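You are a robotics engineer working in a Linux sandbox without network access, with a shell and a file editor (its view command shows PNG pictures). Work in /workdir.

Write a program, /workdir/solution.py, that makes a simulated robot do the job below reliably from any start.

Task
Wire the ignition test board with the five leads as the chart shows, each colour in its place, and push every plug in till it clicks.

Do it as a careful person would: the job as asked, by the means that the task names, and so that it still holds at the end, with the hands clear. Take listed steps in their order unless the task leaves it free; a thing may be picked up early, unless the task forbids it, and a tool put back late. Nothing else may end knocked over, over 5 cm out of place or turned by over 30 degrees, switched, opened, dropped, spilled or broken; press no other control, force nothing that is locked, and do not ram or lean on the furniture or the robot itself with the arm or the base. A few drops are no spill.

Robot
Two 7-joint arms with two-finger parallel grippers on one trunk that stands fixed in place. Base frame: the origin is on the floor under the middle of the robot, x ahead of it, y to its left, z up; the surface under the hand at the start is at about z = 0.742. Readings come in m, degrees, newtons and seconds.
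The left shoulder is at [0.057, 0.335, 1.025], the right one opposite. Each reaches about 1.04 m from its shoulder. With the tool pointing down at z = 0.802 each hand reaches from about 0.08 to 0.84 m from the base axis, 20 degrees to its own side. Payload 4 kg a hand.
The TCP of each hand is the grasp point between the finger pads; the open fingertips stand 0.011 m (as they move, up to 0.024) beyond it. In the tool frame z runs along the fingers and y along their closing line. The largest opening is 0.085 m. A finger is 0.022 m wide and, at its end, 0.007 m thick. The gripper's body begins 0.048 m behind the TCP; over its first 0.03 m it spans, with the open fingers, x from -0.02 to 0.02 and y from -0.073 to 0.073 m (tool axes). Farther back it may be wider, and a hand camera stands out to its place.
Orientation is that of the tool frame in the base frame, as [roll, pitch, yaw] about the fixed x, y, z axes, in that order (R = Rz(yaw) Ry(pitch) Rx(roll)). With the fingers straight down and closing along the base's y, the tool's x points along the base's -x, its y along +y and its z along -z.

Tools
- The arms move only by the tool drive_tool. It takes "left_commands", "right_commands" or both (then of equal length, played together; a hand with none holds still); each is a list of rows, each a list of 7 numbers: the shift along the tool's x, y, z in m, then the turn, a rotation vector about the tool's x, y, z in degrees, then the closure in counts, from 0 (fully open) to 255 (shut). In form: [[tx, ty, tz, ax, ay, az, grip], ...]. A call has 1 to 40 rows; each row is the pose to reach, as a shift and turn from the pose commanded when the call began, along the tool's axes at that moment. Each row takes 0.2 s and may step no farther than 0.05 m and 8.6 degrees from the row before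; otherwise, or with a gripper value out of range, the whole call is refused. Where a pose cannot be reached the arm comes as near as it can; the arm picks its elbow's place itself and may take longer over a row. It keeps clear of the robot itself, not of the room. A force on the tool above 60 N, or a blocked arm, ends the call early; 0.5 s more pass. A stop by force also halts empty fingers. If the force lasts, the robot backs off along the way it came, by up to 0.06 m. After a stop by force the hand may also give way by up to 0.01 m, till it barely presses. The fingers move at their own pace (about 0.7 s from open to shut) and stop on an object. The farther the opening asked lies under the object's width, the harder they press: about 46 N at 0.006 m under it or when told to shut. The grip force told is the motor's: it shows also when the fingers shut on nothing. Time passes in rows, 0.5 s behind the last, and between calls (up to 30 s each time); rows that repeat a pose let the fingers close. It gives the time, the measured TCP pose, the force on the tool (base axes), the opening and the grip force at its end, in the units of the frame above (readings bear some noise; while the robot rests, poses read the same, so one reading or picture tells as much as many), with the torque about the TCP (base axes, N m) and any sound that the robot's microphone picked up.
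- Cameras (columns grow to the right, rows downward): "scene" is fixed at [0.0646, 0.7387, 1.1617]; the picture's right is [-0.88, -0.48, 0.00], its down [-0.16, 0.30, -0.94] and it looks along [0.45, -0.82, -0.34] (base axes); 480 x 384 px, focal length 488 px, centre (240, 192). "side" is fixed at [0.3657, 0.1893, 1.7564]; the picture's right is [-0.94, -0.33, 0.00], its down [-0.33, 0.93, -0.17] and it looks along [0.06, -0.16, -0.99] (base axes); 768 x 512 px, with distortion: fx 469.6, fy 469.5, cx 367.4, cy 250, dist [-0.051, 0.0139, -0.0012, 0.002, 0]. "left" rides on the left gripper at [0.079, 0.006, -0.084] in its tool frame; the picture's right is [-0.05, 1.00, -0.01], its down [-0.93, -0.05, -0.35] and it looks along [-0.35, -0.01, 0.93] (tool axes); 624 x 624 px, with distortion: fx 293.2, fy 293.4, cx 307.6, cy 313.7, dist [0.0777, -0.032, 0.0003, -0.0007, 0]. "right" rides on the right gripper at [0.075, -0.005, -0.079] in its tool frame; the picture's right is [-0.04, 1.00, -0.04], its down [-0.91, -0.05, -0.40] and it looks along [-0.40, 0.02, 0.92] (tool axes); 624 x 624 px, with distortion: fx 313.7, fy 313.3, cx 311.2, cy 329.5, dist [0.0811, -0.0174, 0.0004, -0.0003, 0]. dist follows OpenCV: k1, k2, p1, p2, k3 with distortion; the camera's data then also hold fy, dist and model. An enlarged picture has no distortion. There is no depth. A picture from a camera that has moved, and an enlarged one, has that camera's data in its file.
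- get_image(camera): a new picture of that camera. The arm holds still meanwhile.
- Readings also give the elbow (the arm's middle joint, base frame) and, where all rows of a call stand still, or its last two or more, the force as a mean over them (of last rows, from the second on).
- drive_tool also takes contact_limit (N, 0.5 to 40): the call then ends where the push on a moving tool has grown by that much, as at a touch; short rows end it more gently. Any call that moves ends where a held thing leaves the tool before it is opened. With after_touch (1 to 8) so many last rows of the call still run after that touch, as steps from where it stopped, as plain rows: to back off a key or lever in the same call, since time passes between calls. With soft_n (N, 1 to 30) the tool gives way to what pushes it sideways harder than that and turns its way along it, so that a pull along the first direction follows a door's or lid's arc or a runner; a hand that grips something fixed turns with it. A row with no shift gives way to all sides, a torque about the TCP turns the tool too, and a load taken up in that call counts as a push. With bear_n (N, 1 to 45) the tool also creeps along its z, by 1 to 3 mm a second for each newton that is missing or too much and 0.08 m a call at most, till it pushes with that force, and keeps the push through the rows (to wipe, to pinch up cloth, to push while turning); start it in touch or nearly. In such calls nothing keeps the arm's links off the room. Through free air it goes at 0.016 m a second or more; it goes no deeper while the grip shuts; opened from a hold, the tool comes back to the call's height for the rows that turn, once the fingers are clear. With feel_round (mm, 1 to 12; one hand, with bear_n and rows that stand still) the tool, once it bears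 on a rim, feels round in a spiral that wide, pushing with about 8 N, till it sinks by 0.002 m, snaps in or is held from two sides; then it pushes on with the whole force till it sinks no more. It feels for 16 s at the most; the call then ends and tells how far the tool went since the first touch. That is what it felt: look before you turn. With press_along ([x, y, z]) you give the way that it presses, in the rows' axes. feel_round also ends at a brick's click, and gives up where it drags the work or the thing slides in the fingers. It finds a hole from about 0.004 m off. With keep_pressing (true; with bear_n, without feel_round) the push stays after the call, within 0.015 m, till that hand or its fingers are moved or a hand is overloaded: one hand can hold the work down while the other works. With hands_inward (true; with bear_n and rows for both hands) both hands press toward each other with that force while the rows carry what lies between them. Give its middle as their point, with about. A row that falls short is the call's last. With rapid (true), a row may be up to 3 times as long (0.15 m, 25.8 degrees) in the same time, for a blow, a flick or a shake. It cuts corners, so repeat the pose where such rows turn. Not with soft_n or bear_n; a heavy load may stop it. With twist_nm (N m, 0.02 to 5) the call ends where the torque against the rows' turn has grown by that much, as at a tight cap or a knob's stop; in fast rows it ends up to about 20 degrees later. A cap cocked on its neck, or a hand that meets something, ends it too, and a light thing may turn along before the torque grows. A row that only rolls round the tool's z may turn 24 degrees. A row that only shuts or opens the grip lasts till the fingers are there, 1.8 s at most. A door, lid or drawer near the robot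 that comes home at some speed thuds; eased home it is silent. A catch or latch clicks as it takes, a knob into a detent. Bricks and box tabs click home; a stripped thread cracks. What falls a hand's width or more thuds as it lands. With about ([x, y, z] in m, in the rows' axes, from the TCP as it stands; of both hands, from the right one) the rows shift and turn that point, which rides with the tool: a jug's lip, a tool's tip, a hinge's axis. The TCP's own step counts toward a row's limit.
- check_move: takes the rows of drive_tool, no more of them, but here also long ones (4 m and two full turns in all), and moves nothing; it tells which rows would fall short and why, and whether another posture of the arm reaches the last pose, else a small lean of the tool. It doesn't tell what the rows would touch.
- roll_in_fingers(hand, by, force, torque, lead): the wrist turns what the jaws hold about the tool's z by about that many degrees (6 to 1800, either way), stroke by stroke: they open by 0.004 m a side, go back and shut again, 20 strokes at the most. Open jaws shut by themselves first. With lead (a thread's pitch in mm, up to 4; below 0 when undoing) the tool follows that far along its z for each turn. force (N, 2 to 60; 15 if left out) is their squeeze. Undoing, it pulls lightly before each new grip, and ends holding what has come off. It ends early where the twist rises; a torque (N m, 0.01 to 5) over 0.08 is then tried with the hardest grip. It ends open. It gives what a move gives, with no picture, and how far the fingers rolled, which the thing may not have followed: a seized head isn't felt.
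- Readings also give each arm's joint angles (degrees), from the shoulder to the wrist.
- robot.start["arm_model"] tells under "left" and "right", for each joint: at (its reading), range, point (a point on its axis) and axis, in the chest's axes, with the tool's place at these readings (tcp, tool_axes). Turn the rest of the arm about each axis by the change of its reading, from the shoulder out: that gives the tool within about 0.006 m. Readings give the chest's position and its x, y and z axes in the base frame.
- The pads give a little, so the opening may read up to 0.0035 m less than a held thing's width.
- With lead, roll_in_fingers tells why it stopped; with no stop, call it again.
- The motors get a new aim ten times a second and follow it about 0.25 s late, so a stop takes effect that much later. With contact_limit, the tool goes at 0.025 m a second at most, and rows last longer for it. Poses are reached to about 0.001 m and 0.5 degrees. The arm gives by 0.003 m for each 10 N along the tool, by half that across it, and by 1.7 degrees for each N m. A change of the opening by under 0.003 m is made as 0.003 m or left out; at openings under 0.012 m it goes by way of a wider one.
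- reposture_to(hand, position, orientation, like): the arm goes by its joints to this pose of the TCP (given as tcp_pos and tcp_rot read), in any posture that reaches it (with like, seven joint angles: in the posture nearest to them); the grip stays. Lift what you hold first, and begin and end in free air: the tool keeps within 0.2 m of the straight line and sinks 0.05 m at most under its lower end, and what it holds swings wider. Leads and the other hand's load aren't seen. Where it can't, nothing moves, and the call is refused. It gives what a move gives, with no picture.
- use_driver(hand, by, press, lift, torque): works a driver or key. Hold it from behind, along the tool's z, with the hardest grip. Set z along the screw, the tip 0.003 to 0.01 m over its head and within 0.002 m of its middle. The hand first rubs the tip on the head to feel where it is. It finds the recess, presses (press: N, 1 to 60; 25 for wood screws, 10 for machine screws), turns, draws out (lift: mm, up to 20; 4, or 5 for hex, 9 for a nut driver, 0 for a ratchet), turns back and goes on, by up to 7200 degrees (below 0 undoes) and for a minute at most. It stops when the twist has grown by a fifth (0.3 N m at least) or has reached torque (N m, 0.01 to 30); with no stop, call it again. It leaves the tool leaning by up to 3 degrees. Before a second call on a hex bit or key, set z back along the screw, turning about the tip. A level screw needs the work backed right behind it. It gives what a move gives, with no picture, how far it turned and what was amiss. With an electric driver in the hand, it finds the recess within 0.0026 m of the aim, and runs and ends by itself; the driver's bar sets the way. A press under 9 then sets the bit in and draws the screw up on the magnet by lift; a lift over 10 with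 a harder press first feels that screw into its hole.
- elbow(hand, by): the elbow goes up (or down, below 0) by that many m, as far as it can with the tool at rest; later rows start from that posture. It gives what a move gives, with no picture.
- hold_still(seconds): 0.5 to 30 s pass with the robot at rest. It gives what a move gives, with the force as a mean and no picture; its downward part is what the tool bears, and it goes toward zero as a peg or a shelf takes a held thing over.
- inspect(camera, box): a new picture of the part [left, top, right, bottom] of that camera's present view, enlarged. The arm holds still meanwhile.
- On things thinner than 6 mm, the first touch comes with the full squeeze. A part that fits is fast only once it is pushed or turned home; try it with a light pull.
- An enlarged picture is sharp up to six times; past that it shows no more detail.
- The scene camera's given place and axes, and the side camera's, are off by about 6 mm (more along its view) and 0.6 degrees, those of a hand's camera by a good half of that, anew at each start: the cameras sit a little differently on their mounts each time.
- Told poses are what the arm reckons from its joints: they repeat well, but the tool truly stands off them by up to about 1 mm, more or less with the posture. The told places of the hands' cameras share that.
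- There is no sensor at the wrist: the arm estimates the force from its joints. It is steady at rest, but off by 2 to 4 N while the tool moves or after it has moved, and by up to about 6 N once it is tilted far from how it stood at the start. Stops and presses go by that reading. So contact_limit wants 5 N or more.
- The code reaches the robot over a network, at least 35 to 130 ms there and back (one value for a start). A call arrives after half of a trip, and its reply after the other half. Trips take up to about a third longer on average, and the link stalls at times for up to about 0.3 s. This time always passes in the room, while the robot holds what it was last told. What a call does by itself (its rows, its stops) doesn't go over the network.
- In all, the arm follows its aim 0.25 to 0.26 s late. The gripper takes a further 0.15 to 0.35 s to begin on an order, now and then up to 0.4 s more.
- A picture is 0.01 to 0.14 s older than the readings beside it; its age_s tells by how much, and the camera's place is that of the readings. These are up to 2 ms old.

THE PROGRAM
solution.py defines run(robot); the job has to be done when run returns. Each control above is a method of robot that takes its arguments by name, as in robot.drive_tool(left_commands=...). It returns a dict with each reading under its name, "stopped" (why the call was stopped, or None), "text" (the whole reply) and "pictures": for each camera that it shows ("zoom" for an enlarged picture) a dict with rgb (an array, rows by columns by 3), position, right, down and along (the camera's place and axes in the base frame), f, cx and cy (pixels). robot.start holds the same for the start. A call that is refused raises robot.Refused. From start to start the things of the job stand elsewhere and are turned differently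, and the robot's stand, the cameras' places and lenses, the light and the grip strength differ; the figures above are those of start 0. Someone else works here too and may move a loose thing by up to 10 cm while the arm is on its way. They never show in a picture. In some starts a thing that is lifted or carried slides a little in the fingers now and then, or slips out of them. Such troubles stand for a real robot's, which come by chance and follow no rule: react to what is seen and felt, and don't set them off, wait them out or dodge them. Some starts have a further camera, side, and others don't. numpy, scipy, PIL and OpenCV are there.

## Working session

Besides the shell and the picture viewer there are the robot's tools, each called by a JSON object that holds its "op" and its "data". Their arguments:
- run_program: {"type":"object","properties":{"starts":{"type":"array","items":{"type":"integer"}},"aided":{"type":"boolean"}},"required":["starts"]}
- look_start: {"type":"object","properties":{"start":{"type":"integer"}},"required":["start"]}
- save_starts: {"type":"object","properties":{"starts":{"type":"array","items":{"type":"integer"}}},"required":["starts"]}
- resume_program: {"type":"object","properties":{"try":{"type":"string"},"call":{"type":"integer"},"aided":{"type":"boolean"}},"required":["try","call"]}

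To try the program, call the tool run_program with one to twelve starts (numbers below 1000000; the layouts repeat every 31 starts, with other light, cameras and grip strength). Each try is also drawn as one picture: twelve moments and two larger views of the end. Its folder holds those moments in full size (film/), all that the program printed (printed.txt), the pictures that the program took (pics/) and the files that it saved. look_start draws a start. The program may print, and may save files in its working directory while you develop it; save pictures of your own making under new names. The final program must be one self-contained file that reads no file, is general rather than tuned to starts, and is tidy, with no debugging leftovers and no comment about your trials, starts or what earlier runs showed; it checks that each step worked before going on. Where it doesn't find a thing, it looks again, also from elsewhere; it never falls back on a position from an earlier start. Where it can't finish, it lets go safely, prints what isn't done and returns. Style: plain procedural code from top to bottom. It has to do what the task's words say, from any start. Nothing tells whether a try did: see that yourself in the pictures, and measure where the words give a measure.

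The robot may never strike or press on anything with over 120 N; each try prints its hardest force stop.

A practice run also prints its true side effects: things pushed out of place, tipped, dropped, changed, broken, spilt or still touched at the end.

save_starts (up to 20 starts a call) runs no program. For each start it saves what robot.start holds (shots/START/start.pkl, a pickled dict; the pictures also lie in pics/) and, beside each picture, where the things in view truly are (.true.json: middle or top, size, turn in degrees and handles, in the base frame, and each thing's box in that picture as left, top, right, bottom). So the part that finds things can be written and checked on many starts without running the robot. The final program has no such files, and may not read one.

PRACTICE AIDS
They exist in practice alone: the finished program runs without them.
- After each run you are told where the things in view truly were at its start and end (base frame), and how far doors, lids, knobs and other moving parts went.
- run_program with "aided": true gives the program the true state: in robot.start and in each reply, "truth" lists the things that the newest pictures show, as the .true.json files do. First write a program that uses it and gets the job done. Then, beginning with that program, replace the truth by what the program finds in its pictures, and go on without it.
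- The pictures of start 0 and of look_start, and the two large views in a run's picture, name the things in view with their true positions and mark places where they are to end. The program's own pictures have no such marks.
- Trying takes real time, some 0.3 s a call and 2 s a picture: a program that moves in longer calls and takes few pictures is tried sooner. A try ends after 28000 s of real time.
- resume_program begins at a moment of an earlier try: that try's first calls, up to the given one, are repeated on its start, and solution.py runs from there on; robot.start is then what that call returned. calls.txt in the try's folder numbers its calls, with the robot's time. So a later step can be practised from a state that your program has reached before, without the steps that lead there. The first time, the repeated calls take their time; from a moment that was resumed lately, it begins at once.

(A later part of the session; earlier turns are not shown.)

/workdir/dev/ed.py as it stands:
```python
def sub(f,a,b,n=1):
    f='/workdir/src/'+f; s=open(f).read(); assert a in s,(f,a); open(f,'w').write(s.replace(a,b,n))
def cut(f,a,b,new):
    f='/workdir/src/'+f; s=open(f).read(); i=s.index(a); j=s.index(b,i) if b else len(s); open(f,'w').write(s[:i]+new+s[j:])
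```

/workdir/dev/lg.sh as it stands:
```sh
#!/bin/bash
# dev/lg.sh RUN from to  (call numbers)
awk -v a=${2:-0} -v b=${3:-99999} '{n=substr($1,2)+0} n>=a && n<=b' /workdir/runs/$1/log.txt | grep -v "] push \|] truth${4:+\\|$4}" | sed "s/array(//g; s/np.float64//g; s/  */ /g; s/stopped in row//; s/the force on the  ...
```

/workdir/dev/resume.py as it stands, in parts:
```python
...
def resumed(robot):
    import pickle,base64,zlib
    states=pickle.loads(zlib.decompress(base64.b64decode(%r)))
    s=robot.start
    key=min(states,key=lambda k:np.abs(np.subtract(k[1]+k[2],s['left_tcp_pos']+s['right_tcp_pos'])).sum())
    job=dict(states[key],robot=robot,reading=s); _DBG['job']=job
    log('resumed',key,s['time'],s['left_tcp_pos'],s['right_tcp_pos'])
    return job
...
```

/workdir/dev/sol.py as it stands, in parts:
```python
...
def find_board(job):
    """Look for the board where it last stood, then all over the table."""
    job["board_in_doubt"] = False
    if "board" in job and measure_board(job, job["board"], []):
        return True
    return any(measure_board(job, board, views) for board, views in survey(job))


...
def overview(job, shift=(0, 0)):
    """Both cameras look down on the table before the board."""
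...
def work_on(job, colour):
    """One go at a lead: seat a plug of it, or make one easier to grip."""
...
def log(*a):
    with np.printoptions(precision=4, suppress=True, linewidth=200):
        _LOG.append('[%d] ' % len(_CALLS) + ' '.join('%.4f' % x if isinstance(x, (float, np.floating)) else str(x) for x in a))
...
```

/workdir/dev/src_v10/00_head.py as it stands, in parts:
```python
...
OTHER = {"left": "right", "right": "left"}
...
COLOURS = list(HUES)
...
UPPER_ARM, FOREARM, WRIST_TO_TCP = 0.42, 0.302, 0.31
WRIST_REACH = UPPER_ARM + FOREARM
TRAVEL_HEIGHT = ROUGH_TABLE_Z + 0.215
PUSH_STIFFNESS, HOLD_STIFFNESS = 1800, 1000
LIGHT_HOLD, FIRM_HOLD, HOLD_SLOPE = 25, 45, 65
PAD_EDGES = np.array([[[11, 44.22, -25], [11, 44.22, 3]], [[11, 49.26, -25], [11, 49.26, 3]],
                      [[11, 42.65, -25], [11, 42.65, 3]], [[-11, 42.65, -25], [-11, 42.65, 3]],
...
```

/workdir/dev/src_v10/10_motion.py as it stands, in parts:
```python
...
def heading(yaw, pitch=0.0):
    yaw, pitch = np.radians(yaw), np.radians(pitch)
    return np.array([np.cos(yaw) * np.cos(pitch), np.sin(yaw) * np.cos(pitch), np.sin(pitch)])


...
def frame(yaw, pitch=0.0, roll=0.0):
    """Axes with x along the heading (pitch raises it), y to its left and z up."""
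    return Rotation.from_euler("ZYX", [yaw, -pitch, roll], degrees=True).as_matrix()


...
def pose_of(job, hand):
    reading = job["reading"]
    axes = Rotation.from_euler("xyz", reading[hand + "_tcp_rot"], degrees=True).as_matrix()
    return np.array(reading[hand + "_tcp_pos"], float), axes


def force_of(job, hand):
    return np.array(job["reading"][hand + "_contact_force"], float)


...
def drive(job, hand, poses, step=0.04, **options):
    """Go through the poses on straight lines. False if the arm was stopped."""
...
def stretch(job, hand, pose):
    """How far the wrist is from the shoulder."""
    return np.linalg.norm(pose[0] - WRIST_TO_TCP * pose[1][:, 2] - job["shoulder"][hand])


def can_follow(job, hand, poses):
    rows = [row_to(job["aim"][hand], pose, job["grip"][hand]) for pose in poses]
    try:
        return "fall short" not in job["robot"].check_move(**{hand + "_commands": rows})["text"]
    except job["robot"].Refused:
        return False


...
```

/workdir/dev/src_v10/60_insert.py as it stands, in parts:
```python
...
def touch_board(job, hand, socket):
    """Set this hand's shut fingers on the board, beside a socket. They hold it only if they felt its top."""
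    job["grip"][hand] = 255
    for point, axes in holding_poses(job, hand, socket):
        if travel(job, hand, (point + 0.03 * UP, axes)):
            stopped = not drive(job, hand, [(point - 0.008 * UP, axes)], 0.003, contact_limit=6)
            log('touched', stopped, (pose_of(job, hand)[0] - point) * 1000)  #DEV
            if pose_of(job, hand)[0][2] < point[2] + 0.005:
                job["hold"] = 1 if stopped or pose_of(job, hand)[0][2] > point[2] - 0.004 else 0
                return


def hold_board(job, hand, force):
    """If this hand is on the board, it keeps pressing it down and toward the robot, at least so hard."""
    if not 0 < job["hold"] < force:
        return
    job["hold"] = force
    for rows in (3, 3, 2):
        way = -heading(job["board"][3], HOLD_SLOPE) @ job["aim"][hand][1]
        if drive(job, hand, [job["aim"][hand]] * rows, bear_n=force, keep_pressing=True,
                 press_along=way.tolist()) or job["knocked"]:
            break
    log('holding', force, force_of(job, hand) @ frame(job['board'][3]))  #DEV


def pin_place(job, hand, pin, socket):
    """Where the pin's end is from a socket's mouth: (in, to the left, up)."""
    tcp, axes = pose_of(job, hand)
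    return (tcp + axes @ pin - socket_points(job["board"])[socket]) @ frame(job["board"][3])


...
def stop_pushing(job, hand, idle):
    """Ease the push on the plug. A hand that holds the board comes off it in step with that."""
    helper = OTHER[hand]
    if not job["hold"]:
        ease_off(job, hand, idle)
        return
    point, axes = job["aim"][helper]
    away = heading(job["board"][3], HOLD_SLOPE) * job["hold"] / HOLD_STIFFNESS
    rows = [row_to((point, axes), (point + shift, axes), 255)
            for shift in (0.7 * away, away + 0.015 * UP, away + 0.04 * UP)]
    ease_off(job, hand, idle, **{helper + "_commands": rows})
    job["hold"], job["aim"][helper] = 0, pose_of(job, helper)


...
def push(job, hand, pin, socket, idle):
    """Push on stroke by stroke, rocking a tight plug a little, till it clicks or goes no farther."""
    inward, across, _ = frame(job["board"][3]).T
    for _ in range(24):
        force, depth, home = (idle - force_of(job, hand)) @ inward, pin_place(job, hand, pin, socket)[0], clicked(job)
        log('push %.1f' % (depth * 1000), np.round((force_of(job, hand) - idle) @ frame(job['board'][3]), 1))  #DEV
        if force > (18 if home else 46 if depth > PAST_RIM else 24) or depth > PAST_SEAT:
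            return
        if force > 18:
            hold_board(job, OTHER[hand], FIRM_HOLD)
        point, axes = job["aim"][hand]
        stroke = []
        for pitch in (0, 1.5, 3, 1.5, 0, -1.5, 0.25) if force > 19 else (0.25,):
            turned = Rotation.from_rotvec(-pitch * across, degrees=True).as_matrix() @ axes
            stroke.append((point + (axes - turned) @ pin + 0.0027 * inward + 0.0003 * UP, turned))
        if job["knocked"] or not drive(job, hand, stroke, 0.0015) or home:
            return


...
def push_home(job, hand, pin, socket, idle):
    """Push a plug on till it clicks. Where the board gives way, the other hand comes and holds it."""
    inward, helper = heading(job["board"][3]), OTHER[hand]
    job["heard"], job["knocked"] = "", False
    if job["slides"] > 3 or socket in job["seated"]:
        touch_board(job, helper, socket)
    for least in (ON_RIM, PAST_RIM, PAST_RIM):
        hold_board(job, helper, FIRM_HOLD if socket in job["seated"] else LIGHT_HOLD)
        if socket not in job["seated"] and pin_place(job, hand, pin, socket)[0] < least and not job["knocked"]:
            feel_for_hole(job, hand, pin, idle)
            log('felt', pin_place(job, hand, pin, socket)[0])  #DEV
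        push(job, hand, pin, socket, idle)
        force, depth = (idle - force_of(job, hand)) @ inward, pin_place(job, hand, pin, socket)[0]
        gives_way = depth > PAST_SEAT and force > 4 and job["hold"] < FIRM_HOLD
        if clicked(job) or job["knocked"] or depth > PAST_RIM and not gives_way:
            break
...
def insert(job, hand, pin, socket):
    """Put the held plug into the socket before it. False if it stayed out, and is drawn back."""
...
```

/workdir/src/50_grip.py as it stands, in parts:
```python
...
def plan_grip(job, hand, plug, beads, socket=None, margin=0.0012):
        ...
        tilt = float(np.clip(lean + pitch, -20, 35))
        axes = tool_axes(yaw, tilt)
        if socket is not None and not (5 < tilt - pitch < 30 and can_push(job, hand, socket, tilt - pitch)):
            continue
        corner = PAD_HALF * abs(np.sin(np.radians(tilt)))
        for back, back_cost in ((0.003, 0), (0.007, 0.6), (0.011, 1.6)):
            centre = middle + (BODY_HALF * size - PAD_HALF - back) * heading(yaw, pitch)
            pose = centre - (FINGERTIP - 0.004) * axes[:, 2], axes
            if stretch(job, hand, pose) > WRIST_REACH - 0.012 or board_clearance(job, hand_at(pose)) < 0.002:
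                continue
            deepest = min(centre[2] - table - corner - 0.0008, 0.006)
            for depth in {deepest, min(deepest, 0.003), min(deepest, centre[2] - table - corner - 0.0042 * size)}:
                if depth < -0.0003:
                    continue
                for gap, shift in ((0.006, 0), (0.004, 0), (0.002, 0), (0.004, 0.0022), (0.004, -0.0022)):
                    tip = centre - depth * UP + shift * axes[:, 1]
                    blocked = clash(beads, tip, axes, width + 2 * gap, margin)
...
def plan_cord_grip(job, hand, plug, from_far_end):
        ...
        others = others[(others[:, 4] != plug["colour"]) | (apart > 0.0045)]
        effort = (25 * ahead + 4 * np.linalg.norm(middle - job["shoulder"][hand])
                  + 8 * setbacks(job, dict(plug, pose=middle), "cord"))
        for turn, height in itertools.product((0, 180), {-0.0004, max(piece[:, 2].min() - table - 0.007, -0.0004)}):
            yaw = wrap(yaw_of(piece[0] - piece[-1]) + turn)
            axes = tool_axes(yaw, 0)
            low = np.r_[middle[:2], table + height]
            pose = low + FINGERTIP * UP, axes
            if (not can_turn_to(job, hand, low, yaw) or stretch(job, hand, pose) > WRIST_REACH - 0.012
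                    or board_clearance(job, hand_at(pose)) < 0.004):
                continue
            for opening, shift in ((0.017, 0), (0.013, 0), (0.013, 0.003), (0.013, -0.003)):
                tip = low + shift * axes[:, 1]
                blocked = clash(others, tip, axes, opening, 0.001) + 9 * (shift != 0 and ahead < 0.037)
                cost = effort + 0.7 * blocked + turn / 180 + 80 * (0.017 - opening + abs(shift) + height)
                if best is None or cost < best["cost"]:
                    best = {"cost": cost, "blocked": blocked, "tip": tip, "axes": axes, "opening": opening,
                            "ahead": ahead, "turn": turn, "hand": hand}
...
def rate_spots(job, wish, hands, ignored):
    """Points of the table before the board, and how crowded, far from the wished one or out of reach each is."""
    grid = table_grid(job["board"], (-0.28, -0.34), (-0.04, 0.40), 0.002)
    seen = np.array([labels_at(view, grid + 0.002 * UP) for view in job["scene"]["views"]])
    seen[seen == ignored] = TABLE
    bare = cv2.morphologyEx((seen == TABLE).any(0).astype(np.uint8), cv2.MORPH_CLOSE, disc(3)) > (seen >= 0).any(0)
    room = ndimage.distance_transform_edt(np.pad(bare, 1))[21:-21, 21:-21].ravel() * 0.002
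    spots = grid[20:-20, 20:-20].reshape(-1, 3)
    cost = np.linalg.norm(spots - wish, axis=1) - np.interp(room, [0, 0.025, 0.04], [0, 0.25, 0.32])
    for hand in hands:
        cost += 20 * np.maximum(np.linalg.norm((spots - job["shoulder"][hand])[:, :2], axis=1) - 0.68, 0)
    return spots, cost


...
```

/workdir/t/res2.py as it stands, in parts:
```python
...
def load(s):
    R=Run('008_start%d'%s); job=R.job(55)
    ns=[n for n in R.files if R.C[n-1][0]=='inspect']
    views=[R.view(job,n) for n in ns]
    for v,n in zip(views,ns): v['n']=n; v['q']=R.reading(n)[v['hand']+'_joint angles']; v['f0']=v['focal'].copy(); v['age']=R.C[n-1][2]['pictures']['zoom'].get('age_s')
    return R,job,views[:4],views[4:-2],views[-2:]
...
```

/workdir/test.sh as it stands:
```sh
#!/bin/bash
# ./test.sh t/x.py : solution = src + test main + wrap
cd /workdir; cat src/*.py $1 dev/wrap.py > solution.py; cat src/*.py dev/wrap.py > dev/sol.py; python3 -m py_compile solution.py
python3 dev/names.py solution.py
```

```bash
cd /workdir && python3 - <<'E'
import pickle,numpy as np,glob
from scipy.spatial.transform import Rotation as R
np.set_printoptions(precision=3,suppress=True,linewidth=200)
s,C=pickle.load(open('runs/055_start21/calls.pkl','rb'))
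print(s['arm_model']['right']['range'])
rows=[]
for f in sorted(glob.glob('runs/04[6-9]*/calls.pkl')+glob.glob('runs/05*/calls.pkl')):
    s,C=pickle.load(open(f,'rb'))
    for c in C:
        r=c[2]
        if isinstance(r,dict) and 'left_tcp_pos' in r:
            for h in ('left','right'):
                sh=np.add(s['chest position'],s['arm_model'][h]['point'][1])
                A=R.from_euler('xyz',r[h+'_tcp_rot'],degrees=True).as_matrix()
                rows.append((np.linalg.norm(np.array(r[h+'_tcp_pos'])-0.31*A[:,2]-sh),r[h+'_joint angles'][3],*r[h+'_tcp_pos']))
rows=np.unique(np.round(rows,3),axis=0); print(rows[:12]); print(len(rows),(rows[:,0]<0.3).sum())
E
grep -ac "travel failed" runs/04[6-9]*/log.txt runs/05*/log.txt | grep -v ":0"; grep -ah "travel failed" runs/04[6-9]*/log.txt runs/05*/log.txt | head -30; dev/lg.sh 055_start21 1205 1362 | grep -v "fall short\|stands\|scene" | head -60
```

```text
[[-175.0, 175.0], [-126.0, 126.0], [-175.0, 175.0], [2.0, 145.0], [-175.0, 175.0], [-117.0, 117.0], [-175.0, 175.0]]
[[  0.238 145.1     0.265  -0.272   0.809]
 [  0.238 145.1     0.284  -0.317   0.756]
 [  0.238 145.1     0.285  -0.318   0.77 ]
 [  0.238 145.2     0.285  -0.315   0.774]
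 [  0.238 145.2     0.286  -0.318   0.756]
 [  0.238 145.3     0.264  -0.271   0.808]
 [  0.239 145.      0.285  -0.317   0.756]
 [  0.239 145.      0.285  -0.317   0.77 ]
 [  0.239 145.1     0.247  -0.257   0.839]
 [  0.239 145.1     0.26   -0.231   0.778]
 [  0.239 145.1     0.265  -0.27    0.805]
 [  0.239 145.1     0.277  -0.277   0.776]]
14572 94
runs/055_start21/log.txt:6
[1060] travel failed right [ 0.2392 -0.2673  0.8075]
[1081] travel failed right [ 0.2392 -0.2672  0.8075]
[1119] travel failed right [ 0.2287 -0.2575  0.8054]
[1140] travel failed right [ 0.2392 -0.2673  0.8075]
[1208] travel failed right [ 0.2964 -0.3185  0.8075]
[1265] travel failed right [ 0.2965 -0.3182  0.8075]
[1208] travel failed right [ 0.296 -0.318 0.807]
[1208] setback missed
[1216] TAKE orange [-0.118 -0.116 0.010] 8.8 7 right
[1225] close [([ 0.376, -0.166, 0.738, 11.3, 0.540, 19.4]), 1.3, 0.94)]
[1225] grip 7 {cost: 3.6, blocked: 3.9, shift: 0.002, opening: 0.021, depth: 0.003, tilt: 6.5, yaw: 11.3}
[1225] grip None {cost: 3.6, blocked: 3.9, shift: 0.002, opening: 0.021, depth: 0.003, tilt: 6.5, yaw: 11.3}
[1225] setback blocked
[1225] cord grip {cost: (9.5), blocked: (7.3), tip: [ 0.319, -0.177, 0.738]), opening: 0.013, ahead: (0.063), turn: 0, hand: right}
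[1232] down [-0.103 0.289 -0.408] [-0.7 -1.1 -0.9]
[1233] cord width 0.000
[1234] layout -0.100 -0.090 -0.319
[1236] lay [-0.156 -0.26 0. ] -28.6
[1252] TAKE orange [-0.106 -0.284 0.005] -6.1 7 right
[1261] close [([ 0.309, -0.319, 0.737, -4.9, 0.110, -10.7]), 1.3, 0.95)]
[1261] grip 7 {cost: -0.063, blocked: 0.0, shift: 0.0, opening: 0.024, depth: 0.003, tilt: 9.1, yaw: -4.9}
[1265] travel failed right [ 0.296 -0.318 0.807]
[1265] setback missed
[1273] TAKE orange [-0.116 -0.126 0.016] -6.1 7 right
[1282] close [([ 0.377, -0.175, 0.739, -1.0, 0.868, 29.5]), 1.3, 0.86)]
[1282] grip 7 {cost: 33.6, blocked: 46.7, shift: 0.002, opening: 0.022, depth: 0.002, tilt: 9.8, yaw: -1.0}
[1282] grip None {cost: 33.6, blocked: 46.7, shift: 0.002, opening: 0.022, depth: 0.002, tilt: 9.8, yaw: -1.0}
[1282] setback blocked
[1290] TAKE orange [-0.104 -0.284 0.005] -6.1 7 right
[1301] close [([ 0.310, -0.319, 0.737, -4.9, 0.163, -10.4]), 1.3, 0.94)]
[1301] grip 7 {cost: -0.060, blocked: 0.0, shift: 0.0, opening: 0.024, depth: 0.003, tilt: 9.1, yaw: -4.9}
[1301] grip None {cost: -0.060, blocked: 0.0, shift: 0.0, opening: 0.024, depth: 0.003, tilt: 9.1, yaw: -4.9}
[1301] setback missed
[1301] cord grip {cost: (2.1), blocked: (0.0), tip: [ 0.283, -0.317, 0.731]), opening: 0.017, ahead: (0.027), turn: 0, hand: right}
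[1311] down [-1.5 0.068 -0.6 ] [ 0.1 -0.2 -0.7]
[1312] cord width 0.006
[1314] layout -0.100 -0.090 -0.319
[1330] TAKE orange [-0.108 -0.072 0.005] -13.6 7 right
[1339] close [([ 0.404, -0.130, 0.738, -16.4, 0.404, -20.1]), 1.3, 0.86)]
[1339] grip 7 {cost: -0.077, blocked: 0.0, shift: 0.0, opening: 0.025, depth: 0.003, tilt: 9.4, yaw: -16.4}
[1342] again [ 0.333 -0.146 -0.011] 0.047 0.872
[1346] down [-0.177 -0.006 -0.198] [-1.6 -0.4 0.2]
[1347] width 0.012
[1349] layout -0.118 0.030 -0.250
[1351] held [-1.0 0.401 20.3] lean 10.2 was [-2.4 0. 20.7] 8.7 support 0.878
[1357] socket [6, 7, 7, 7] [-1.5 1.3 -0.583 -0.821 0. ] 0.281
[1357] slid 0.000 0.840 9.7
[1362] entered 0.003 [-0. 0.000] [-7.5 2.4 2.5]
```

```bash
cd /workdir && cat dev/resume.py; ls -t t | head; cat t/$(ls -t t | grep -v lim | head -1); dev/lg.sh 055_start21 56 100; grep -n "_DBG" src/*.py | head
```

```text
"""dev/resume.py t/x.py RUN:CALL ... : solution = src + embedded job states (picked by time) + test + wrap"""
import sys,pickle,base64,zlib,os
sys.path.insert(0,'dev')
os.system('cat src/*.py dev/wrap.py > dev/sol.py')
from rp import *
states={}
for a in sys.argv[2:]:
    d,n=a.split(':'); R=Run(d); job=R.job(int(n))
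    t=job['reading']['time']; key=(t,tuple(job['reading']['left_tcp_pos']),tuple(job['reading']['right_tcp_pos']))
    nxt=pickle.loads(R.C[int(n)][3]); job.update(nxt)
    for k in ('robot','reading'): job.pop(k)
    for v in job['camera'].values(): v['rgb']=np.zeros_like(v['rgb'])
    states[key]=job
blob=base64.b64encode(zlib.compress(pickle.dumps(states))).decode()
open('/tmp/emb.py','w').write('''

def resumed(robot):
    import pickle,base64,zlib
    states=pickle.loads(zlib.decompress(base64.b64decode(%r)))
    s=robot.start
    key=min(states,key=lambda k:np.abs(np.subtract(k[1]+k[2],s['left_tcp_pos']+s['right_tcp_pos'])).sum())
    job=dict(states[key],robot=robot,reading=s); _DBG['job']=job
    log('resumed',key,s['time'],s['left_tcp_pos'],s['right_tcp_pos'])
    return job
'''%blob+open(sys.argv[1]).read())
os.system('./test.sh /tmp/emb.py')
x.py
lim3.py
lim.py
hold.py
wig2.py
wig.py
hang.py
keep.py
wig8.py
wig7.py
def run(robot):
    job = resumed(robot)
    B = job['board']
    leave_board(job, 'left')
    p0 = pose_of(job, 'right')[0]
    for k in range(16):
        point, axes = job['aim']['right']
        ok = drive(job, 'right', [(point + 0.008 * heading(B[3]), axes)], 0.003)
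        print(k, np.round((pose_of(job, 'right')[0] - p0) @ frame(B[3]) * 1000, 1), job['reading']['right_tcp_rot'], np.round(force_of(job, 'right') @ frame(B[3]), 1), job['reading'].get('heard'), job['reading']['stopped'])
    let_go(job, 'right')
    rest(job, 'right')
[56] stop  16 (right hand): limit
[56] touch right [ 0.390 -0.298 0.731] -0.000 [-0.8 -0.9 0.2]
[65] stands [0, 1, 2, 3, 4, 5, 6, 7, 8, 9, 10] 11
[65] scene r1.7 r1.7 o1.7 y1.7 g1.7 b1.7 b1.7 g1.7 o1.7 y1.7 o0.90 b0.96
[65] TAKE yellow [-0.094 0.246 0.005] 16.9 0 left
[74] close [([ 0.476, 0.128, 0.737, 20.5, 0.234, -0.402]), 1.3, 0.92)]
[74] grip 0 {cost: -0.047, blocked: 0.0, shift: 0.0, opening: 0.023, depth: 0.002, tilt: 9.2, yaw: 20.5}
[77] again [ 0.155 0.223 -0.054] 0.191 0.960
[80] down [ 0.505 0.084 -0.23 ] [0.4 0.9 0.8]
[81] width 0.011
[83] layout -0.086 0.134 -0.294
[85] held [-2.3 0.304 20.8] lean 9.1 was [-2.5 -0. 21.9] 8.7 support 0.897
[91] socket [0, 1, 0, 0] [ 1.1 -0.079 -0.367 0.287 0. ] 0.251
[91] slid 0.000 0.833 9.0
[96] entered 0.004 [0.000 0.000] [-8.1 2. 4.1]
src/90_main.py:17:    _DBG['job'] = job  #DEV
```

```bash
cd /workdir && sed -n 66,92p src/60_insert.py && python3 - <<'E'
import sys; sys.path.insert(0,'dev')
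from ed import *
sub('00_head.py','WRIST_REACH = UPPER_ARM + FOREARM\n','WRIST_NEAREST, WRIST_REACH = 0.238, UPPER_ARM + FOREARM\n')
sub('00_head.py','LIGHT_HOLD, FIRM_HOLD, HOLD_SLOPE = 25, 45, 65\n','LIGHT_HOLD, FIRM_HOLD, HOLD_SLOPE, HOLD_FRICTION = 25, 45, 65, 0.55\n')
sub('10_motion.py','''def can_follow(''','''def can_grip_at(job, hand, pose):
    return WRIST_NEAREST + 0.008 < stretch(job, hand, pose) < WRIST_REACH - 0.012


def can_follow(''')
sub('50_grip.py','if stretch(job, hand, pose) > WRIST_REACH - 0.012 or board_clearance','if not can_grip_at(job, hand, pose) or board_clearance')
sub('50_grip.py','or stretch(job, hand, pose) > WRIST_REACH - 0.012\n','or not can_grip_at(job, hand, pose)\n')
sub('50_grip.py','''        cost += 20 * np.maximum(np.linalg.norm((spots - job["shoulder"][hand])[:, :2], axis=1) - 0.68, 0)
''','''        away = np.linalg.norm((spots - job["shoulder"][hand])[:, :2], axis=1)
        cost += 20 * np.abs(away - np.clip(away, 0.32, 0.68))
''')
sub('60_insert.py','''                job["hold"] = 1 if stopped or pose_of(job, hand)[0][2] > point[2] - 0.004 else 0
''','''                job["hold"] = 1 if stopped or pose_of(job, hand)[0][2] > point[2] - 0.004 else 0
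                job["hold_idle"], job["drawn"] = force_of(job, hand), 0.0
''')
cut('60_insert.py','def hold_board(','def pin_place(','''def bear_on_board(job, hand, rows, draw=0.0):
    point, axes = job["aim"][hand]
    way = -heading(job["board"][3], HOLD_SLOPE) @ axes
    job["drawn"] += draw
    return drive(job, hand, [(point - draw * heading(job["board"][3]), axes)] * rows,
                 bear_n=job["hold"], keep_pressing=True, press_along=way.tolist())


def hold_board(job, hand, force):
    """If this hand is on the board, it keeps pressing it down and toward the robot, at least so hard."""
    if not 0 < job["hold"] < force:
        return
    job["hold"] = force
    for rows in (3, 3, 2):
        if bear_on_board(job, hand, rows) or job["knocked"]:
            break
    log('holding', force, (force_of(job, hand) - job["hold_idle"]) @ frame(job['board'][3]))  #DEV


def pull_against(job, hand, push_force):
    """If this hand holds the board, it draws it against the push, as far as its fingers' friction allows."""
    if job["hold"] and not job["knocked"]:
        pull, _, down = (force_of(job, hand) - job["hold_idle"]) @ frame(job["board"][3])
        draw = min((min(HOLD_FRICTION * down, push_force) - pull) / HOLD_STIFFNESS, 0.007, 0.02 - job["drawn"])
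        if draw > 0.002:
            bear_on_board(job, hand, 2, draw)
            log('holding drawn', job["drawn"], (force_of(job, hand) - job["hold_idle"]) @ frame(job['board'][3]))  #DEV


''')
sub('60_insert.py','''    away = heading(job["board"][3], HOLD_SLOPE) * job["hold"] / HOLD_STIFFNESS
''','''    away = (heading(job["board"][3], HOLD_SLOPE) * job["hold"] / HOLD_STIFFNESS
            + heading(job["board"][3]) * job["drawn"])
''')
sub('60_insert.py','''            hold_board(job, OTHER[hand], FIRM_HOLD)
''','''            hold_board(job, OTHER[hand], FIRM_HOLD)
            pull_against(job, OTHER[hand], force)
''')
E
sed -n 78,112p src/60_insert.py
cat > t/x.py <<'E'
def run(robot):
    job = resumed(robot)
    for _ in range(2):
        overview(job)
        work_on(job, COLOURS.index('yellow' if len(job['seated']) < 2 else 'blue'))
        if job['board_in_doubt']: find_board(job)
        if len(job['seated']) > 2: break
    find_board(job)
    print(job['seated'], job['home'], job['board'])
E
python3 dev/resume.py t/x.py 055_start21:57; dev/lg.sh 055_start21 717 730
```

```text
def touch_board(job, hand, socket):
    """Set this hand's shut fingers on the board, beside a socket. They hold it only if they felt its top."""
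    job["grip"][hand] = 255
    for point, axes in holding_poses(job, hand, socket):
        if travel(job, hand, (point + 0.03 * UP, axes)):
            stopped = not drive(job, hand, [(point - 0.008 * UP, axes)], 0.003, contact_limit=6)
            log('touched', stopped, (pose_of(job, hand)[0] - point) * 1000)  #DEV
            if pose_of(job, hand)[0][2] < point[2] + 0.005:
                job["hold"] = 1 if stopped or pose_of(job, hand)[0][2] > point[2] - 0.004 else 0
                return


def hold_board(job, hand, force):
    """If this hand is on the board, it keeps pressing it down and toward the robot, at least so hard."""
    if not 0 < job["hold"] < force:
        return
    job["hold"] = force
    for rows in (3, 3, 2):
        way = -heading(job["board"][3], HOLD_SLOPE) @ job["aim"][hand][1]
        if drive(job, hand, [job["aim"][hand]] * rows, bear_n=force, keep_pressing=True,
                 press_along=way.tolist()) or job["knocked"]:
            break
    log('holding', force, force_of(job, hand) @ frame(job['board'][3]))  #DEV


                return


def bear_on_board(job, hand, rows, draw=0.0):
    point, axes = job["aim"][hand]
    way = -heading(job["board"][3], HOLD_SLOPE) @ axes
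    job["drawn"] += draw
    return drive(job, hand, [(point - draw * heading(job["board"][3]), axes)] * rows,
                 bear_n=job["hold"], keep_pressing=True, press_along=way.tolist())


def hold_board(job, hand, force):
    """If this hand is on the board, it keeps pressing it down and toward the robot, at least so hard."""
    if not 0 < job["hold"] < force:
        return
    job["hold"] = force
    for rows in (3, 3, 2):
        if bear_on_board(job, hand, rows) or job["knocked"]:
            break
    log('holding', force, (force_of(job, hand) - job["hold_idle"]) @ frame(job['board'][3]))  #DEV


def pull_against(job, hand, push_force):
    """If this hand holds the board, it draws it against the push, as far as its fingers' friction allows."""
    if job["hold"] and not job["knocked"]:
        pull, _, down = (force_of(job, hand) - job["hold_idle"]) @ frame(job["board"][3])
        draw = min((min(HOLD_FRICTION * down, push_force) - pull) / HOLD_STIFFNESS, 0.007, 0.02 - job["drawn"])
        if draw > 0.002:
            bear_on_board(job, hand, 2, draw)
            log('holding drawn', job["drawn"], (force_of(job, hand) - job["hold_idle"]) @ frame(job['board'][3]))  #DEV


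def pin_place(job, hand, pin, socket):
    """Where the pin's end is from a socket's mouth: (in, to the left, up)."""
    tcp, axes = pose_of(job, hand)
[717] eased 0.014 [-8.4 -1.6 0. ]
[729] stands [1, 4, 6, 7] 4
[729] scene b1.7 o1.6 o1.4 r1.1 b0.97 r0.93 r1.1 o0.72 o1.1 o0.97 o0.77 r0.78 r0.71
[729] TAKE blue [-0.106 0.174 0.010] 57.3 1 left
```

{"op": "resume_program", "data": {"try": "055_start21", "call": 57, "aided": true}}

```text
start 21: the program ran to its end; ended at 375 s after 190 calls; force stops 0; side effects: none; picture: runs/056_start21/film.png
truly, at the start (base frame, m): red lead middle [0.362, 0.011, 0.735]; red plug middle [0.469, -0.046, 0.737], turned -137.0 degrees; red plug middle [0.435, -0.062, 0.737], turned -110.0 degrees; orange lead middle [0.334, -0.254, 0.734]; orange plug middle [0.443, -0.273, 0.737], turned -114.0 degrees; orange plug middle [0.439, -0.234, 0.737], turned -83.0 degrees; green lead middle [0.276, 0.192, 0.733]; green plug middle [0.384, 0.198, 0.737], turned -85.0 degrees; green plug middle [0.392, 0.17, 0.737], turned -87.0 degrees; blue lead middle [0.358, -0.17, 0.733]; blue plug middle [0.45, -0.185, 0.737], turned -121.0 degrees; blue plug middle [0.474, -0.226, 0.737], turned -117.0 degrees; yellow lead middle [0.397, 0.05, 0.733]; yellow plug middle [0.478, 0.13, 0.737], turned -69.0 degrees; yellow plug middle [0.529, 0.028, 0.737], turned -91.0 degrees; ignition test board middle [0.605, -0.108, 0.806], turned -95.0 degrees
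truly, at the end (base frame, m): red lead middle [0.361, 0.011, 0.733]; red plug middle [0.468, -0.046, 0.737], turned -132.0 degrees; red plug middle [0.436, -0.062, 0.737], turned -114.0 degrees; orange lead middle [0.334, -0.254, 0.734]; orange plug middle [0.443, -0.273, 0.737], turned -114.0 degrees; orange plug middle [0.439, -0.234, 0.737], turned -83.0 degrees; green lead middle [0.299, 0.154, 0.733]; green plug middle [0.4, 0.201, 0.737], turned -79.0 degrees; green plug middle [0.419, 0.1, 0.737], turned -105.0 degrees; blue lead middle [0.358, -0.17, 0.733]; blue plug middle [0.45, -0.185, 0.737], turned -121.0 degrees; blue plug middle [0.474, -0.226, 0.737], turned -117.0 degrees; yellow lead middle [0.475, 0.08, 0.748]; yellow plug middle [0.595, 0.118, 0.759], turned -103.0 degrees; yellow plug middle [0.567, -0.011, 0.759], turned -103.0 degrees; ignition test board middle [0.612, -0.114, 0.806], turned -104.0 degrees
{0: 2, 2: 2} {2} [  0.55083025  -0.12310869   0.73184349 -14.04756421   0.93974418]
```

```bash
cd /workdir && cat > dev/pl.sh <<'E'
#!/bin/bash
grep -a "push\|holding\|touched\|eased\|seat \|board\|heard\|gives\|blocked;\|passed" /workdir/runs/$1/log.txt | awk -v a=${2:-0} -v b=${3:-99999} '{n=substr($1,2)+0} n>=a && n<=b' | sed "s/array(//g; s/np.float64//g; s/  */ /g; s/'//g; s/\(\.[0-9][0-9][0-9]\)[0-9]*/\1/g; s/\([1-9][0-9]*\.[0-9]\)[0-9]*/\1/g" | cut -c1-130
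E
chmod +x dev/pl.sh; dev/pl.sh 056_start21
```

```text
[37] push 3.7 [-0.4 -0. 0.2]
[38] push 3.7 [-4.1 0.7 1.2]
[39] push 3.7 [-9.9 1.7 3.5]
[40] push 5.9 [-11.6 1.8 2.9]
[41] push 7.0 [-12.7 2.2 4. ]
[42] push 8.5 [-15.2 2.4 4.8]
[43] push 10.8 [-15.1 2.8 4.8]
[44] push 12.8 [-17.1 2.6 5.9]
[45] push 15.6 [-15.5 3.5 3.6]
[46] push 18.6 [-16.2 4. 3.3]
[46] gives way 0 16.2 0
[50] touched True [ 0.319 -0.064 -0.114 ]
[51] holding 25 [ 5.8 -1.3 18.7 ]
[51] push 8.1 [ 0.2 -0.1 -0.7]
[52] push 8.0 [-5.8 0.7 1. ]
[53] push 8.0 [-9.4 1.7 2.6]
[54] push 8.0 [-14.2 2. 4.3]
[55] push 8.4 [-17.3 2.6 6. ]
[56] push 10.2 [-18. 3.1 5. ]
[57] push 12.4 [-20.1 3.9 4.1]
[58] holding 45 [13.8 -4.2 40. ]
[59] holding drawn 0.006 [21.7 -2.6 41. ]
[60] push 13.5 [-24.1 4.1 7.1]
[61] push 13.6 [-27. 4.6 9.1]
[62] push 14.6 [-29.7 5. 7.9]
[63] push 16.0 [-31.2 6.4 9.5]
[64] push 17.7 [-33.9 6.1 10.2]
[65] push 19.7 [-34.6 7.4 11.4]
[66] eased 0.021 [-1.2 2.1 -3. ]
[88] board [ 0.542 -0.122 0.731 -11.5 0.939] err 0.243 22
[126] push 4.0 [-1.5 -1. -0.4]
[127] push 4.0 [-6. 1.1 1.8]
[128] push 4.0 [-11.9 3. 3.7]
[129] push 5.4 [-11.7 1.9 3.4]
[130] push 6.6 [-15.5 3. 3.7]
[131] push 7.8 [-19.5 3.8 3.6]
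[132] push 10.9 [-16.3 3.3 3.9]
[133] push 12.5 [-18.9 3.6 4.8]
[134] push 15.6 [-18.6 3.4 2.2]
[135] push 17.8 [-19.1 3.4 2.6]
[136] push 21.8 [-13.9 3.2 0.2]
[136] gives way 2 13.9 0
[140] touched True [-0.519 0.479 -0.628]
[141] holding 25 [ 2.1 -3.2 21.8 ]
[141] push 7.5 [ 0.5 -1.6 -1. ]
[142] push 7.5 [-4.8 0.3 1. ]
[143] push 7.5 [-8.6 0.3 1.6]
[144] push 7.4 [-13.8 1.8 3.6]
[145] push 7.5 [-19.4 2.4 5. ]
[146] holding 45 [ 7.5 -7.1 42.8 ]
[147] holding drawn 0.007 [17.2 -4.5 40.5 ]
[148] push 7.7 [-23.1 4.2 5.1]
[149] holding drawn 0.012 [21.8 -1.5 35.5 ]
[150] push 8.0 [-25.5 5.2 5.8]
[151] push 8.4 [-29.9 6. 8.3]
[152] heard snap
[152] push 10.8 [-32.4 6.5 8.1]
[153] eased 0.011 [-4.3 0.860 -0.2 ]
[174] board [ 0.551 -0.122 0.731 -14.0 0.939] err 0.308 20
[190] board [ 0.550 -0.123 0.731 -14.0 0.939] err 0.370 20
```

```bash
cd /workdir && python3 - <<'E'
import sys; sys.path.insert(0,'dev')
from ed import *
sub('60_insert.py','''        if force > 18:
            hold_board(''','''        if force > 12 and not home:
            hold_board(''')
E
sed -n '/^def push(/,/^def enter/p' src/60_insert.py; python3 dev/resume.py t/x.py 055_start21:57
```

```text
def push(job, hand, pin, socket, idle):
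    """Push on stroke by stroke, rocking a tight plug a little, till it clicks or goes no farther."""
    inward, across, _ = frame(job["board"][3]).T
    for _ in range(24):
        force, depth, home = (idle - force_of(job, hand)) @ inward, pin_place(job, hand, pin, socket)[0], clicked(job)
        log('push %.1f' % (depth * 1000), np.round((force_of(job, hand) - idle) @ frame(job['board'][3]), 1))  #DEV
        if force > (18 if home else 46 if depth > PAST_RIM else 24) or depth > PAST_SEAT:
            return
        if force > 12 and not home:
            hold_board(job, OTHER[hand], FIRM_HOLD)
            pull_against(job, OTHER[hand], force)
        point, axes = job["aim"][hand]
        stroke = []
        for pitch in (0, 1.5, 3, 1.5, 0, -1.5, 0.25) if force > 19 else (0.25,):
            turned = Rotation.from_rotvec(-pitch * across, degrees=True).as_matrix() @ axes
            stroke.append((point + (axes - turned) @ pin + 0.0027 * inward + 0.0003 * UP, turned))
        if job["knocked"] or not drive(job, hand, stroke, 0.0015) or home:
            return


def enter(job, hand, pin, socket):
```

{"op": "resume_program", "data": {"try": "055_start21", "call": 57, "aided": true}}

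```text
start 21: the program ran to its end; ended at 350 s after 186 calls; force stops 0; side effects: none; picture: runs/057_start21/film.png
truly, at the start (base frame, m): red lead middle [0.362, 0.011, 0.735]; red plug middle [0.469, -0.046, 0.737], turned -137.0 degrees; red plug middle [0.435, -0.062, 0.737], turned -110.0 degrees; orange lead middle [0.334, -0.254, 0.734]; orange plug middle [0.443, -0.273, 0.737], turned -114.0 degrees; orange plug middle [0.439, -0.234, 0.737], turned -83.0 degrees; green lead middle [0.276, 0.192, 0.733]; green plug middle [0.384, 0.198, 0.737], turned -85.0 degrees; green plug middle [0.392, 0.17, 0.737], turned -87.0 degrees; blue lead middle [0.358, -0.17, 0.733]; blue plug middle [0.45, -0.185, 0.737], turned -121.0 degrees; blue plug middle [0.474, -0.226, 0.737], turned -117.0 degrees; yellow lead middle [0.397, 0.05, 0.733]; yellow plug middle [0.478, 0.13, 0.737], turned -69.0 degrees; yellow plug middle [0.529, 0.028, 0.737], turned -91.0 degrees; ignition test board middle [0.605, -0.108, 0.806], turned -95.0 degrees
truly, at the end (base frame, m): red lead middle [0.361, 0.011, 0.733]; red plug middle [0.468, -0.046, 0.737], turned -132.0 degrees; red plug middle [0.436, -0.062, 0.737], turned -114.0 degrees; orange lead middle [0.334, -0.254, 0.734]; orange plug middle [0.443, -0.273, 0.737], turned -114.0 degrees; orange plug middle [0.439, -0.234, 0.737], turned -83.0 degrees; green lead middle [0.279, 0.177, 0.733]; green plug middle [0.387, 0.198, 0.737], turned -89.0 degrees; green plug middle [0.392, 0.122, 0.737], turned -101.0 degrees; blue lead middle [0.358, -0.17, 0.733]; blue plug middle [0.45, -0.185, 0.737], turned -121.0 degrees; blue plug middle [0.474, -0.226, 0.737], turned -117.0 degrees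; yellow lead middle [0.469, 0.077, 0.743]; yellow plug middle [0.587, 0.121, 0.759], turned -102.0 degrees; yellow plug middle [0.565, -0.01, 0.759], turned -100.0 degrees; ignition test board middle [0.613, -0.11, 0.806], turned -102.0 degrees
{0: 2, 2: 2} {2} [  0.55213058  -0.12157607   0.73184349 -12.06707657   0.93974418]
```

```bash
cd /workdir && dev/pl.sh 057_start21
```

```text
[38] push 3.8 [-8.2 0.8 4. ]
[39] push 4.9 [-11.3 1.5 4.4]
[40] push 6.6 [-14.3 1.4 5.7]
[41] push 8.1 [-15.6 2. 5.4]
[42] push 10.2 [-16.6 3.1 5.2]
[43] push 12.8 [-17.5 3.3 5.5]
[44] push 15.5 [-16.6 3.8 3.9]
[45] push 18.5 [-18.1 4.3 6.3]
[45] gives way 0 18.0 0
[49] touched True [-0.667 -0.454 -0.186]
[50] holding 25 [ 4.1 -4.0 21.7 ]
[50] push 8.0 [-0.8 -0.2 1.4]
[51] push 8.0 [-6.4 0.6 2.6]
[52] push 8.1 [-10.5 1.3 3.8]
[53] push 8.1 [-15.8 1.8 5.8]
[54] holding 45 [ 9.2 -6.8 43.7 ]
[55] holding drawn 0.006 [18.6 -3.9 42.7 ]
[56] push 8.2 [-19.6 1.7 7. ]
[57] push 8.5 [-21.5 3. 7.3]
[58] holding drawn 0.009 [-2.0 -0.990 1.9 ]
[59] push 8.7 [-7.2 0.9 4.3]
[60] push 8.8 [-9.5 1.5 4.2]
[61] push 10.6 [-11.2 1.9 4.2]
[62] push 13.5 [-13.3 1.9 5.8]
[63] push 16.0 [-13.3 2.3 5.3]
[64] push 18.0 [-14. 2.5 4.9]
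[65] eased 0.018 [-2.7 1.2 0.6 ]
[86] board [ 0.546 -0.122 0.731 -10.2 0.939] err 0.233 22
[125] push 4.7 [-7.6 2. 2.8]
[126] push 6.6 [-9. 3. 3.4]
[127] push 8.0 [-10.8 3.1 2.9]
[128] push 8.0 [-16.4 3.7 5. ]
[129] push 9.1 [-18.2 4.4 5.7]
[130] push 11.4 [-19. 3.9 6.3]
[131] push 14.2 [-19.3 4.2 5.2]
[132] push 18.7 [-14.7 3.6 2.8]
[132] gives way 2 14.6 0
[136] touched True [ 0.805 0.224 -0.304]
[137] holding 25 [ 1.8 -3.6 23.6 ]
[137] push 7.6 [ 0.3 0.5 -0.4]
[138] push 7.5 [-5.2 2. 1. ]
[139] push 7.5 [-8.6 2.1 2.1]
[140] push 7.5 [-14.6 4.1 4.6]
[141] holding 45 [ 6.3 -6.7 44.4 ]
[142] holding drawn 0.007 [16.0 -5.6 43.3 ]
[143] push 7.6 [-18.2 3.9 5.4]
[144] holding drawn 0.009 [20.3 -2.9 39.8 ]
[145] push 7.6 [-24. 5.8 5.8]
[146] push 8.3 [-27.3 5.6 6.9]
[147] push 10.1 [-25.6 4.8 5.1]
[148] heard snap
[148] push 12.5 [-27.2 5.6 5.4]
[149] eased 0.012 [-5.1 0.401 -1.3 ]
[170] board [ 0.552 -0.121 0.731 -12.1 0.939] err 0.264 20
[186] board [ 0.552 -0.121 0.731 -12.0 0.939] err 0.225 20
```

```bash
cd /workdir && dev/lg.sh 057_start21 49 66; python3 - <<'E'
import pickle,numpy as np
s,C=pickle.load(open('runs/057_start21/calls.pkl','rb'))
for i in (54,55,57,58,59):
    n,kw,r=C[i-1][:3]
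    print(i,r['time'],r['right_tcp_pos'],r['right_tcp_rot'],r['right_contact_force'],r['right_torque'],r.get('right_still pressing with'),r['stopped'])
E
grep -ah "was blocked" runs/04[7-9]*/log.txt runs/05*/log.txt | wc -l
```

```text
[49] stop  13 (right hand): limit
[49] touched True [-0.667 -0.454 -0.186]
[50] holding 25 [ 4.1 -4.0 21.7 ]
[54] holding 45 [ 9.2 -6.8 43.7 ]
[55] holding drawn 0.006 [18.6 -3.9 42.7 ]
[58] stop  2 (right hand): the arm was blocked (hand on something outside); the commanded pose is now the 
[58] holding drawn 0.009 [-2.0 -0.990 1.9 ]
[65] eased 0.018 [-2.7 1.2 0.6 ]
[66] stop  3 (left hand): limit
54 195.3 [0.5876, 0.0212, 0.8185] [-177.1, 40.0, -99.0] [7.1, -8.5, 42.4] [0.34, -0.28, 0.16] 45 None
55 196.3 [0.5872, 0.0208, 0.8188] [-176.1, 40.4, -98.8] [16.7, -6.5, 41.4] [0.53, -0.55, 0.08] 45 None
57 199.4 [0.5871, 0.0208, 0.8188] [-176.0, 40.3, -98.9] [16.8, -6.3, 41.0] [0.52, -0.56, 0.06] 45 None
58 200.8 [0.5874, 0.0204, 0.8188] [-175.6, 40.5, -98.7] [-3.6, -1.6, 0.6] [0.33, -0.07, 0.03] None stopped in row 2 (right hand): the arm was blocked (hand on something outside); the commanded pose is now the measured one
59 203.0 [0.5877, 0.0204, 0.8188] [-175.8, 40.4, -98.9] [-2.8, -0.9, 1.3] [0.38, -0.1, 0.03] None None
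11
```

```bash
cd /workdir && python3 - <<'E'
import pickle,numpy as np,glob
tot={}
for f in sorted(glob.glob('runs/04[7-9]*/calls.pkl')+glob.glob('runs/05*/calls.pkl')):
    s,C=pickle.load(open(f,'rb'))
    prev=None
    for i,c in enumerate(C):
        n,kw,r=c[:3]
        if n=='drive_tool' and kw.get('keep_pressing'):
            h='left' if 'left_commands' in kw else 'right'
            b='blocked' in (r['stopped'] or '')
            key=(kw['bear_n'],len(kw[h+'_commands']),int(np.linalg.norm(prev[h+'_contact_force'])//15))
            tot.setdefault(key,[0,0])[b]+=1
            if b: print(f[5:17],i+1,h,key,prev[h+'_contact_force'],r['stopped'][:18],round(r['time']-prev['time'],1),r[h+'_torque'],np.round(1000*np.subtract(r[h+'_tcp_pos'],prev[h+'_tcp_pos']),1))
        if isinstance(r,dict) and 'left_contact_force' in r: prev=r
print(tot)
E
```

```text
049_start102 785 left (45, 3, 1) [5.0, 5.6, 24.6] stopped in row 3 ( 1.8 [0.0, 0.42, -0.72] [ 0.   0.5 -0.3]
049_start106 126 right (45, 3, 1) [6.7, -5.6, 23.3] stopped in row 3 ( 1.7 [0.08, 0.27, 0.17] [-0.3 -0.3 -0.1]
049_start106 400 right (45, 3, 1) [10.9, -3.0, 21.2] stopped in row 3 ( 1.8 [0.23, 0.35, 0.51] [ 0.4 -0.3 -0.3]
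049_start106 552 left (45, 3, 1) [10.9, -1.1, 20.6] stopped in row 3 ( 1.7 [-0.36, -0.03, -0.14] [ 0.1 -0.5 -0.1]
049_start106 881 left (45, 3, 1) [10.0, -2.9, 21.5] stopped in row 3 ( 1.8 [-0.16, -0.22, 0.1] [-0.2  0.4 -0.3]
049_start106 986 left (45, 3, 1) [6.7, 0.9, 22.9] stopped in row 3 ( 1.7 [-0.24, 0.02, -0.14] [ 0.3 -0.5 -0.3]
049_start106 1078 left (45, 3, 1) [8.8, -0.3, 21.7] stopped in row 3 ( 1.7 [-0.09, -0.2, 0.14] [-0.2 -0.1 -0.3]
049_start106 1137 left (45, 3, 1) [10.6, -4.5, 21.5] stopped in row 3 ( 1.8 [-0.11, -0.42, 0.28] [-0.4  0.4 -0.2]
049_start126 609 left (45, 3, 1) [7.7, -0.4, 22.6] stopped in row 3 ( 1.7 [-0.06, 0.24, 0.05] [ 0.1  0.4 -0.2]
049_start126 757 left (45, 3, 1) [10.4, -3.5, 21.4] stopped in row 3 ( 1.7 [0.16, -0.03, 0.34] [-0.2  0.2  0. ]
057_start21/ 58 right (45, 2, 2) [16.8, -6.3, 41.0] stopped in row 2 ( 1.4 [0.33, -0.07, 0.03] [ 0.3 -0.4  0. ]
{(15, 3, 0): [38, 0], (30, 3, 0): [28, 0], (30, 3, 1): [6, 0], (25, 3, 0): [42, 0], (45, 3, 1): [28, 10], (45, 3, 0): [16, 0], (45, 2, 2): [3, 1], (45, 2, 3): [3, 0]}
```

```bash
cd /workdir && python3 - <<'E'
import pickle,numpy as np
s,C=pickle.load(open('runs/057_start21/calls.pkl','rb'))
for i in (57,58,59):
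    n,kw,r=C[i-1][:3]
    print(i,r['left_tcp_pos'],r['left_contact_force'])
import sys; sys.path.insert(0,'dev')
from ed import *
sub('00_head.py','PUSH_STIFFNESS, HOLD_STIFFNESS = 1800, 1000\n','PUSH_STIFFNESS, HOLD_STIFFNESS, DRAW_STIFFNESS = 1800, 1000, 1500\n')
cut('60_insert.py','def bear_on_board(','def pin_place(','''def hold_board(job, hand, force):
    """If this hand is on the board, it keeps pressing it down and toward the robot, at least so hard.

    Where a lighter hold shows that it pulls less than its fingers' friction allows, it also draws back a little.
    """
    if not 0 < job["hold"] < force:
        return
    yaw = job["board"][3]
    pull, _, down = (force_of(job, hand) - job["hold_idle"]) @ frame(yaw)
    job["hold"] = force
    job["drawn"] = np.clip(HOLD_FRICTION - pull / down, 0, 0.45) * force / DRAW_STIFFNESS if down > 10 else 0.0
    for rows in (2 if down > 10 else 3, 3, 2):
        point, axes = job["aim"][hand]
        way = [(point - job["drawn"] * (row + 1) / rows * heading(yaw), axes) for row in range(rows)]
        if drive(job, hand, way, bear_n=force, keep_pressing=True,
                 press_along=(-heading(yaw, HOLD_SLOPE) @ axes).tolist()) or job["knocked"]:
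            break
        job["aim"][OTHER[hand]] = pose_of(job, OTHER[hand])
    log('holding', force, job["drawn"], (force_of(job, hand) - job["hold_idle"]) @ frame(job['board'][3]))  #DEV


''')
sub('60_insert.py','''            pull_against(job, OTHER[hand], force)
''','')
sub('60_insert.py','''hold_board(job, helper, FIRM_HOLD if socket in job["seated"] else LIGHT_HOLD)''','''hold_board(job, helper, LIGHT_HOLD)''')
sub('60_insert.py','''@ frame(job['board'][3]), 1))  #DEV
        if force > (18''','''@ frame(job['board'][3]), 1), np.round((force_of(job, OTHER[hand]) - job.get('hold_idle', 0)) @ frame(job['board'][3])) if job['hold'] else '')  #DEV
        if force > (18''')
E
sed -n '/^def push_home(/,/^def insert/p' src/60_insert.py; python3 dev/resume.py t/x.py 055_start21:57
```

```text
57 [0.5578, 0.1205, 0.7791] [-20.8, 5.4, 6.6]
58 [0.5579, 0.1205, 0.7792] [-2.6, 1.1, 3.7]
59 [0.558, 0.1206, 0.7792] [-6.8, 2.0, 3.6]
def push_home(job, hand, pin, socket, idle):
    """Push a plug on till it clicks. Where the board gives way, the other hand comes and holds it."""
    inward, helper = heading(job["board"][3]), OTHER[hand]
    job["heard"], job["knocked"] = "", False
    if job["slides"] > 3 or socket in job["seated"]:
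        touch_board(job, helper, socket)
    for least in (ON_RIM, PAST_RIM, PAST_RIM):
        hold_board(job, helper, LIGHT_HOLD)
        if socket not in job["seated"] and pin_place(job, hand, pin, socket)[0] < least and not job["knocked"]:
            feel_for_hole(job, hand, pin, idle)
            log('felt', pin_place(job, hand, pin, socket)[0])  #DEV
        push(job, hand, pin, socket, idle)
        force, depth = (idle - force_of(job, hand)) @ inward, pin_place(job, hand, pin, socket)[0]
        gives_way = depth > PAST_SEAT and force > 4 and job["hold"] < FIRM_HOLD
        if clicked(job) or job["knocked"] or depth > PAST_RIM and not gives_way:
            break
        if gives_way:
            log('gives way', socket, force, job['hold'])  #DEV
            job["slides"], job["board_in_doubt"] = job["slides"] + (2 if force < 14 else 1), True
            job["board"][:3] += (depth - PIN_LENGTH / 2) * inward
            hold_board(job, helper, FIRM_HOLD)
            if not job["hold"]:
                ease_off(job, hand, idle)
                touch_board(job, helper, socket)
            if not job["hold"]:
                break
    stop_pushing(job, hand, idle)
    log('eased', pin_place(job, hand, pin, socket)[0], (force_of(job, hand) - idle) @ frame(job['board'][3]))  #DEV
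    if clicked(job):
        job["home"].add(socket)
    job["board_in_doubt"] |= not clicked(job) or job["knocked"] or pin_place(job, hand, pin, socket)[0] > PAST_SEAT


def insert(job, hand, pin, socket):
```

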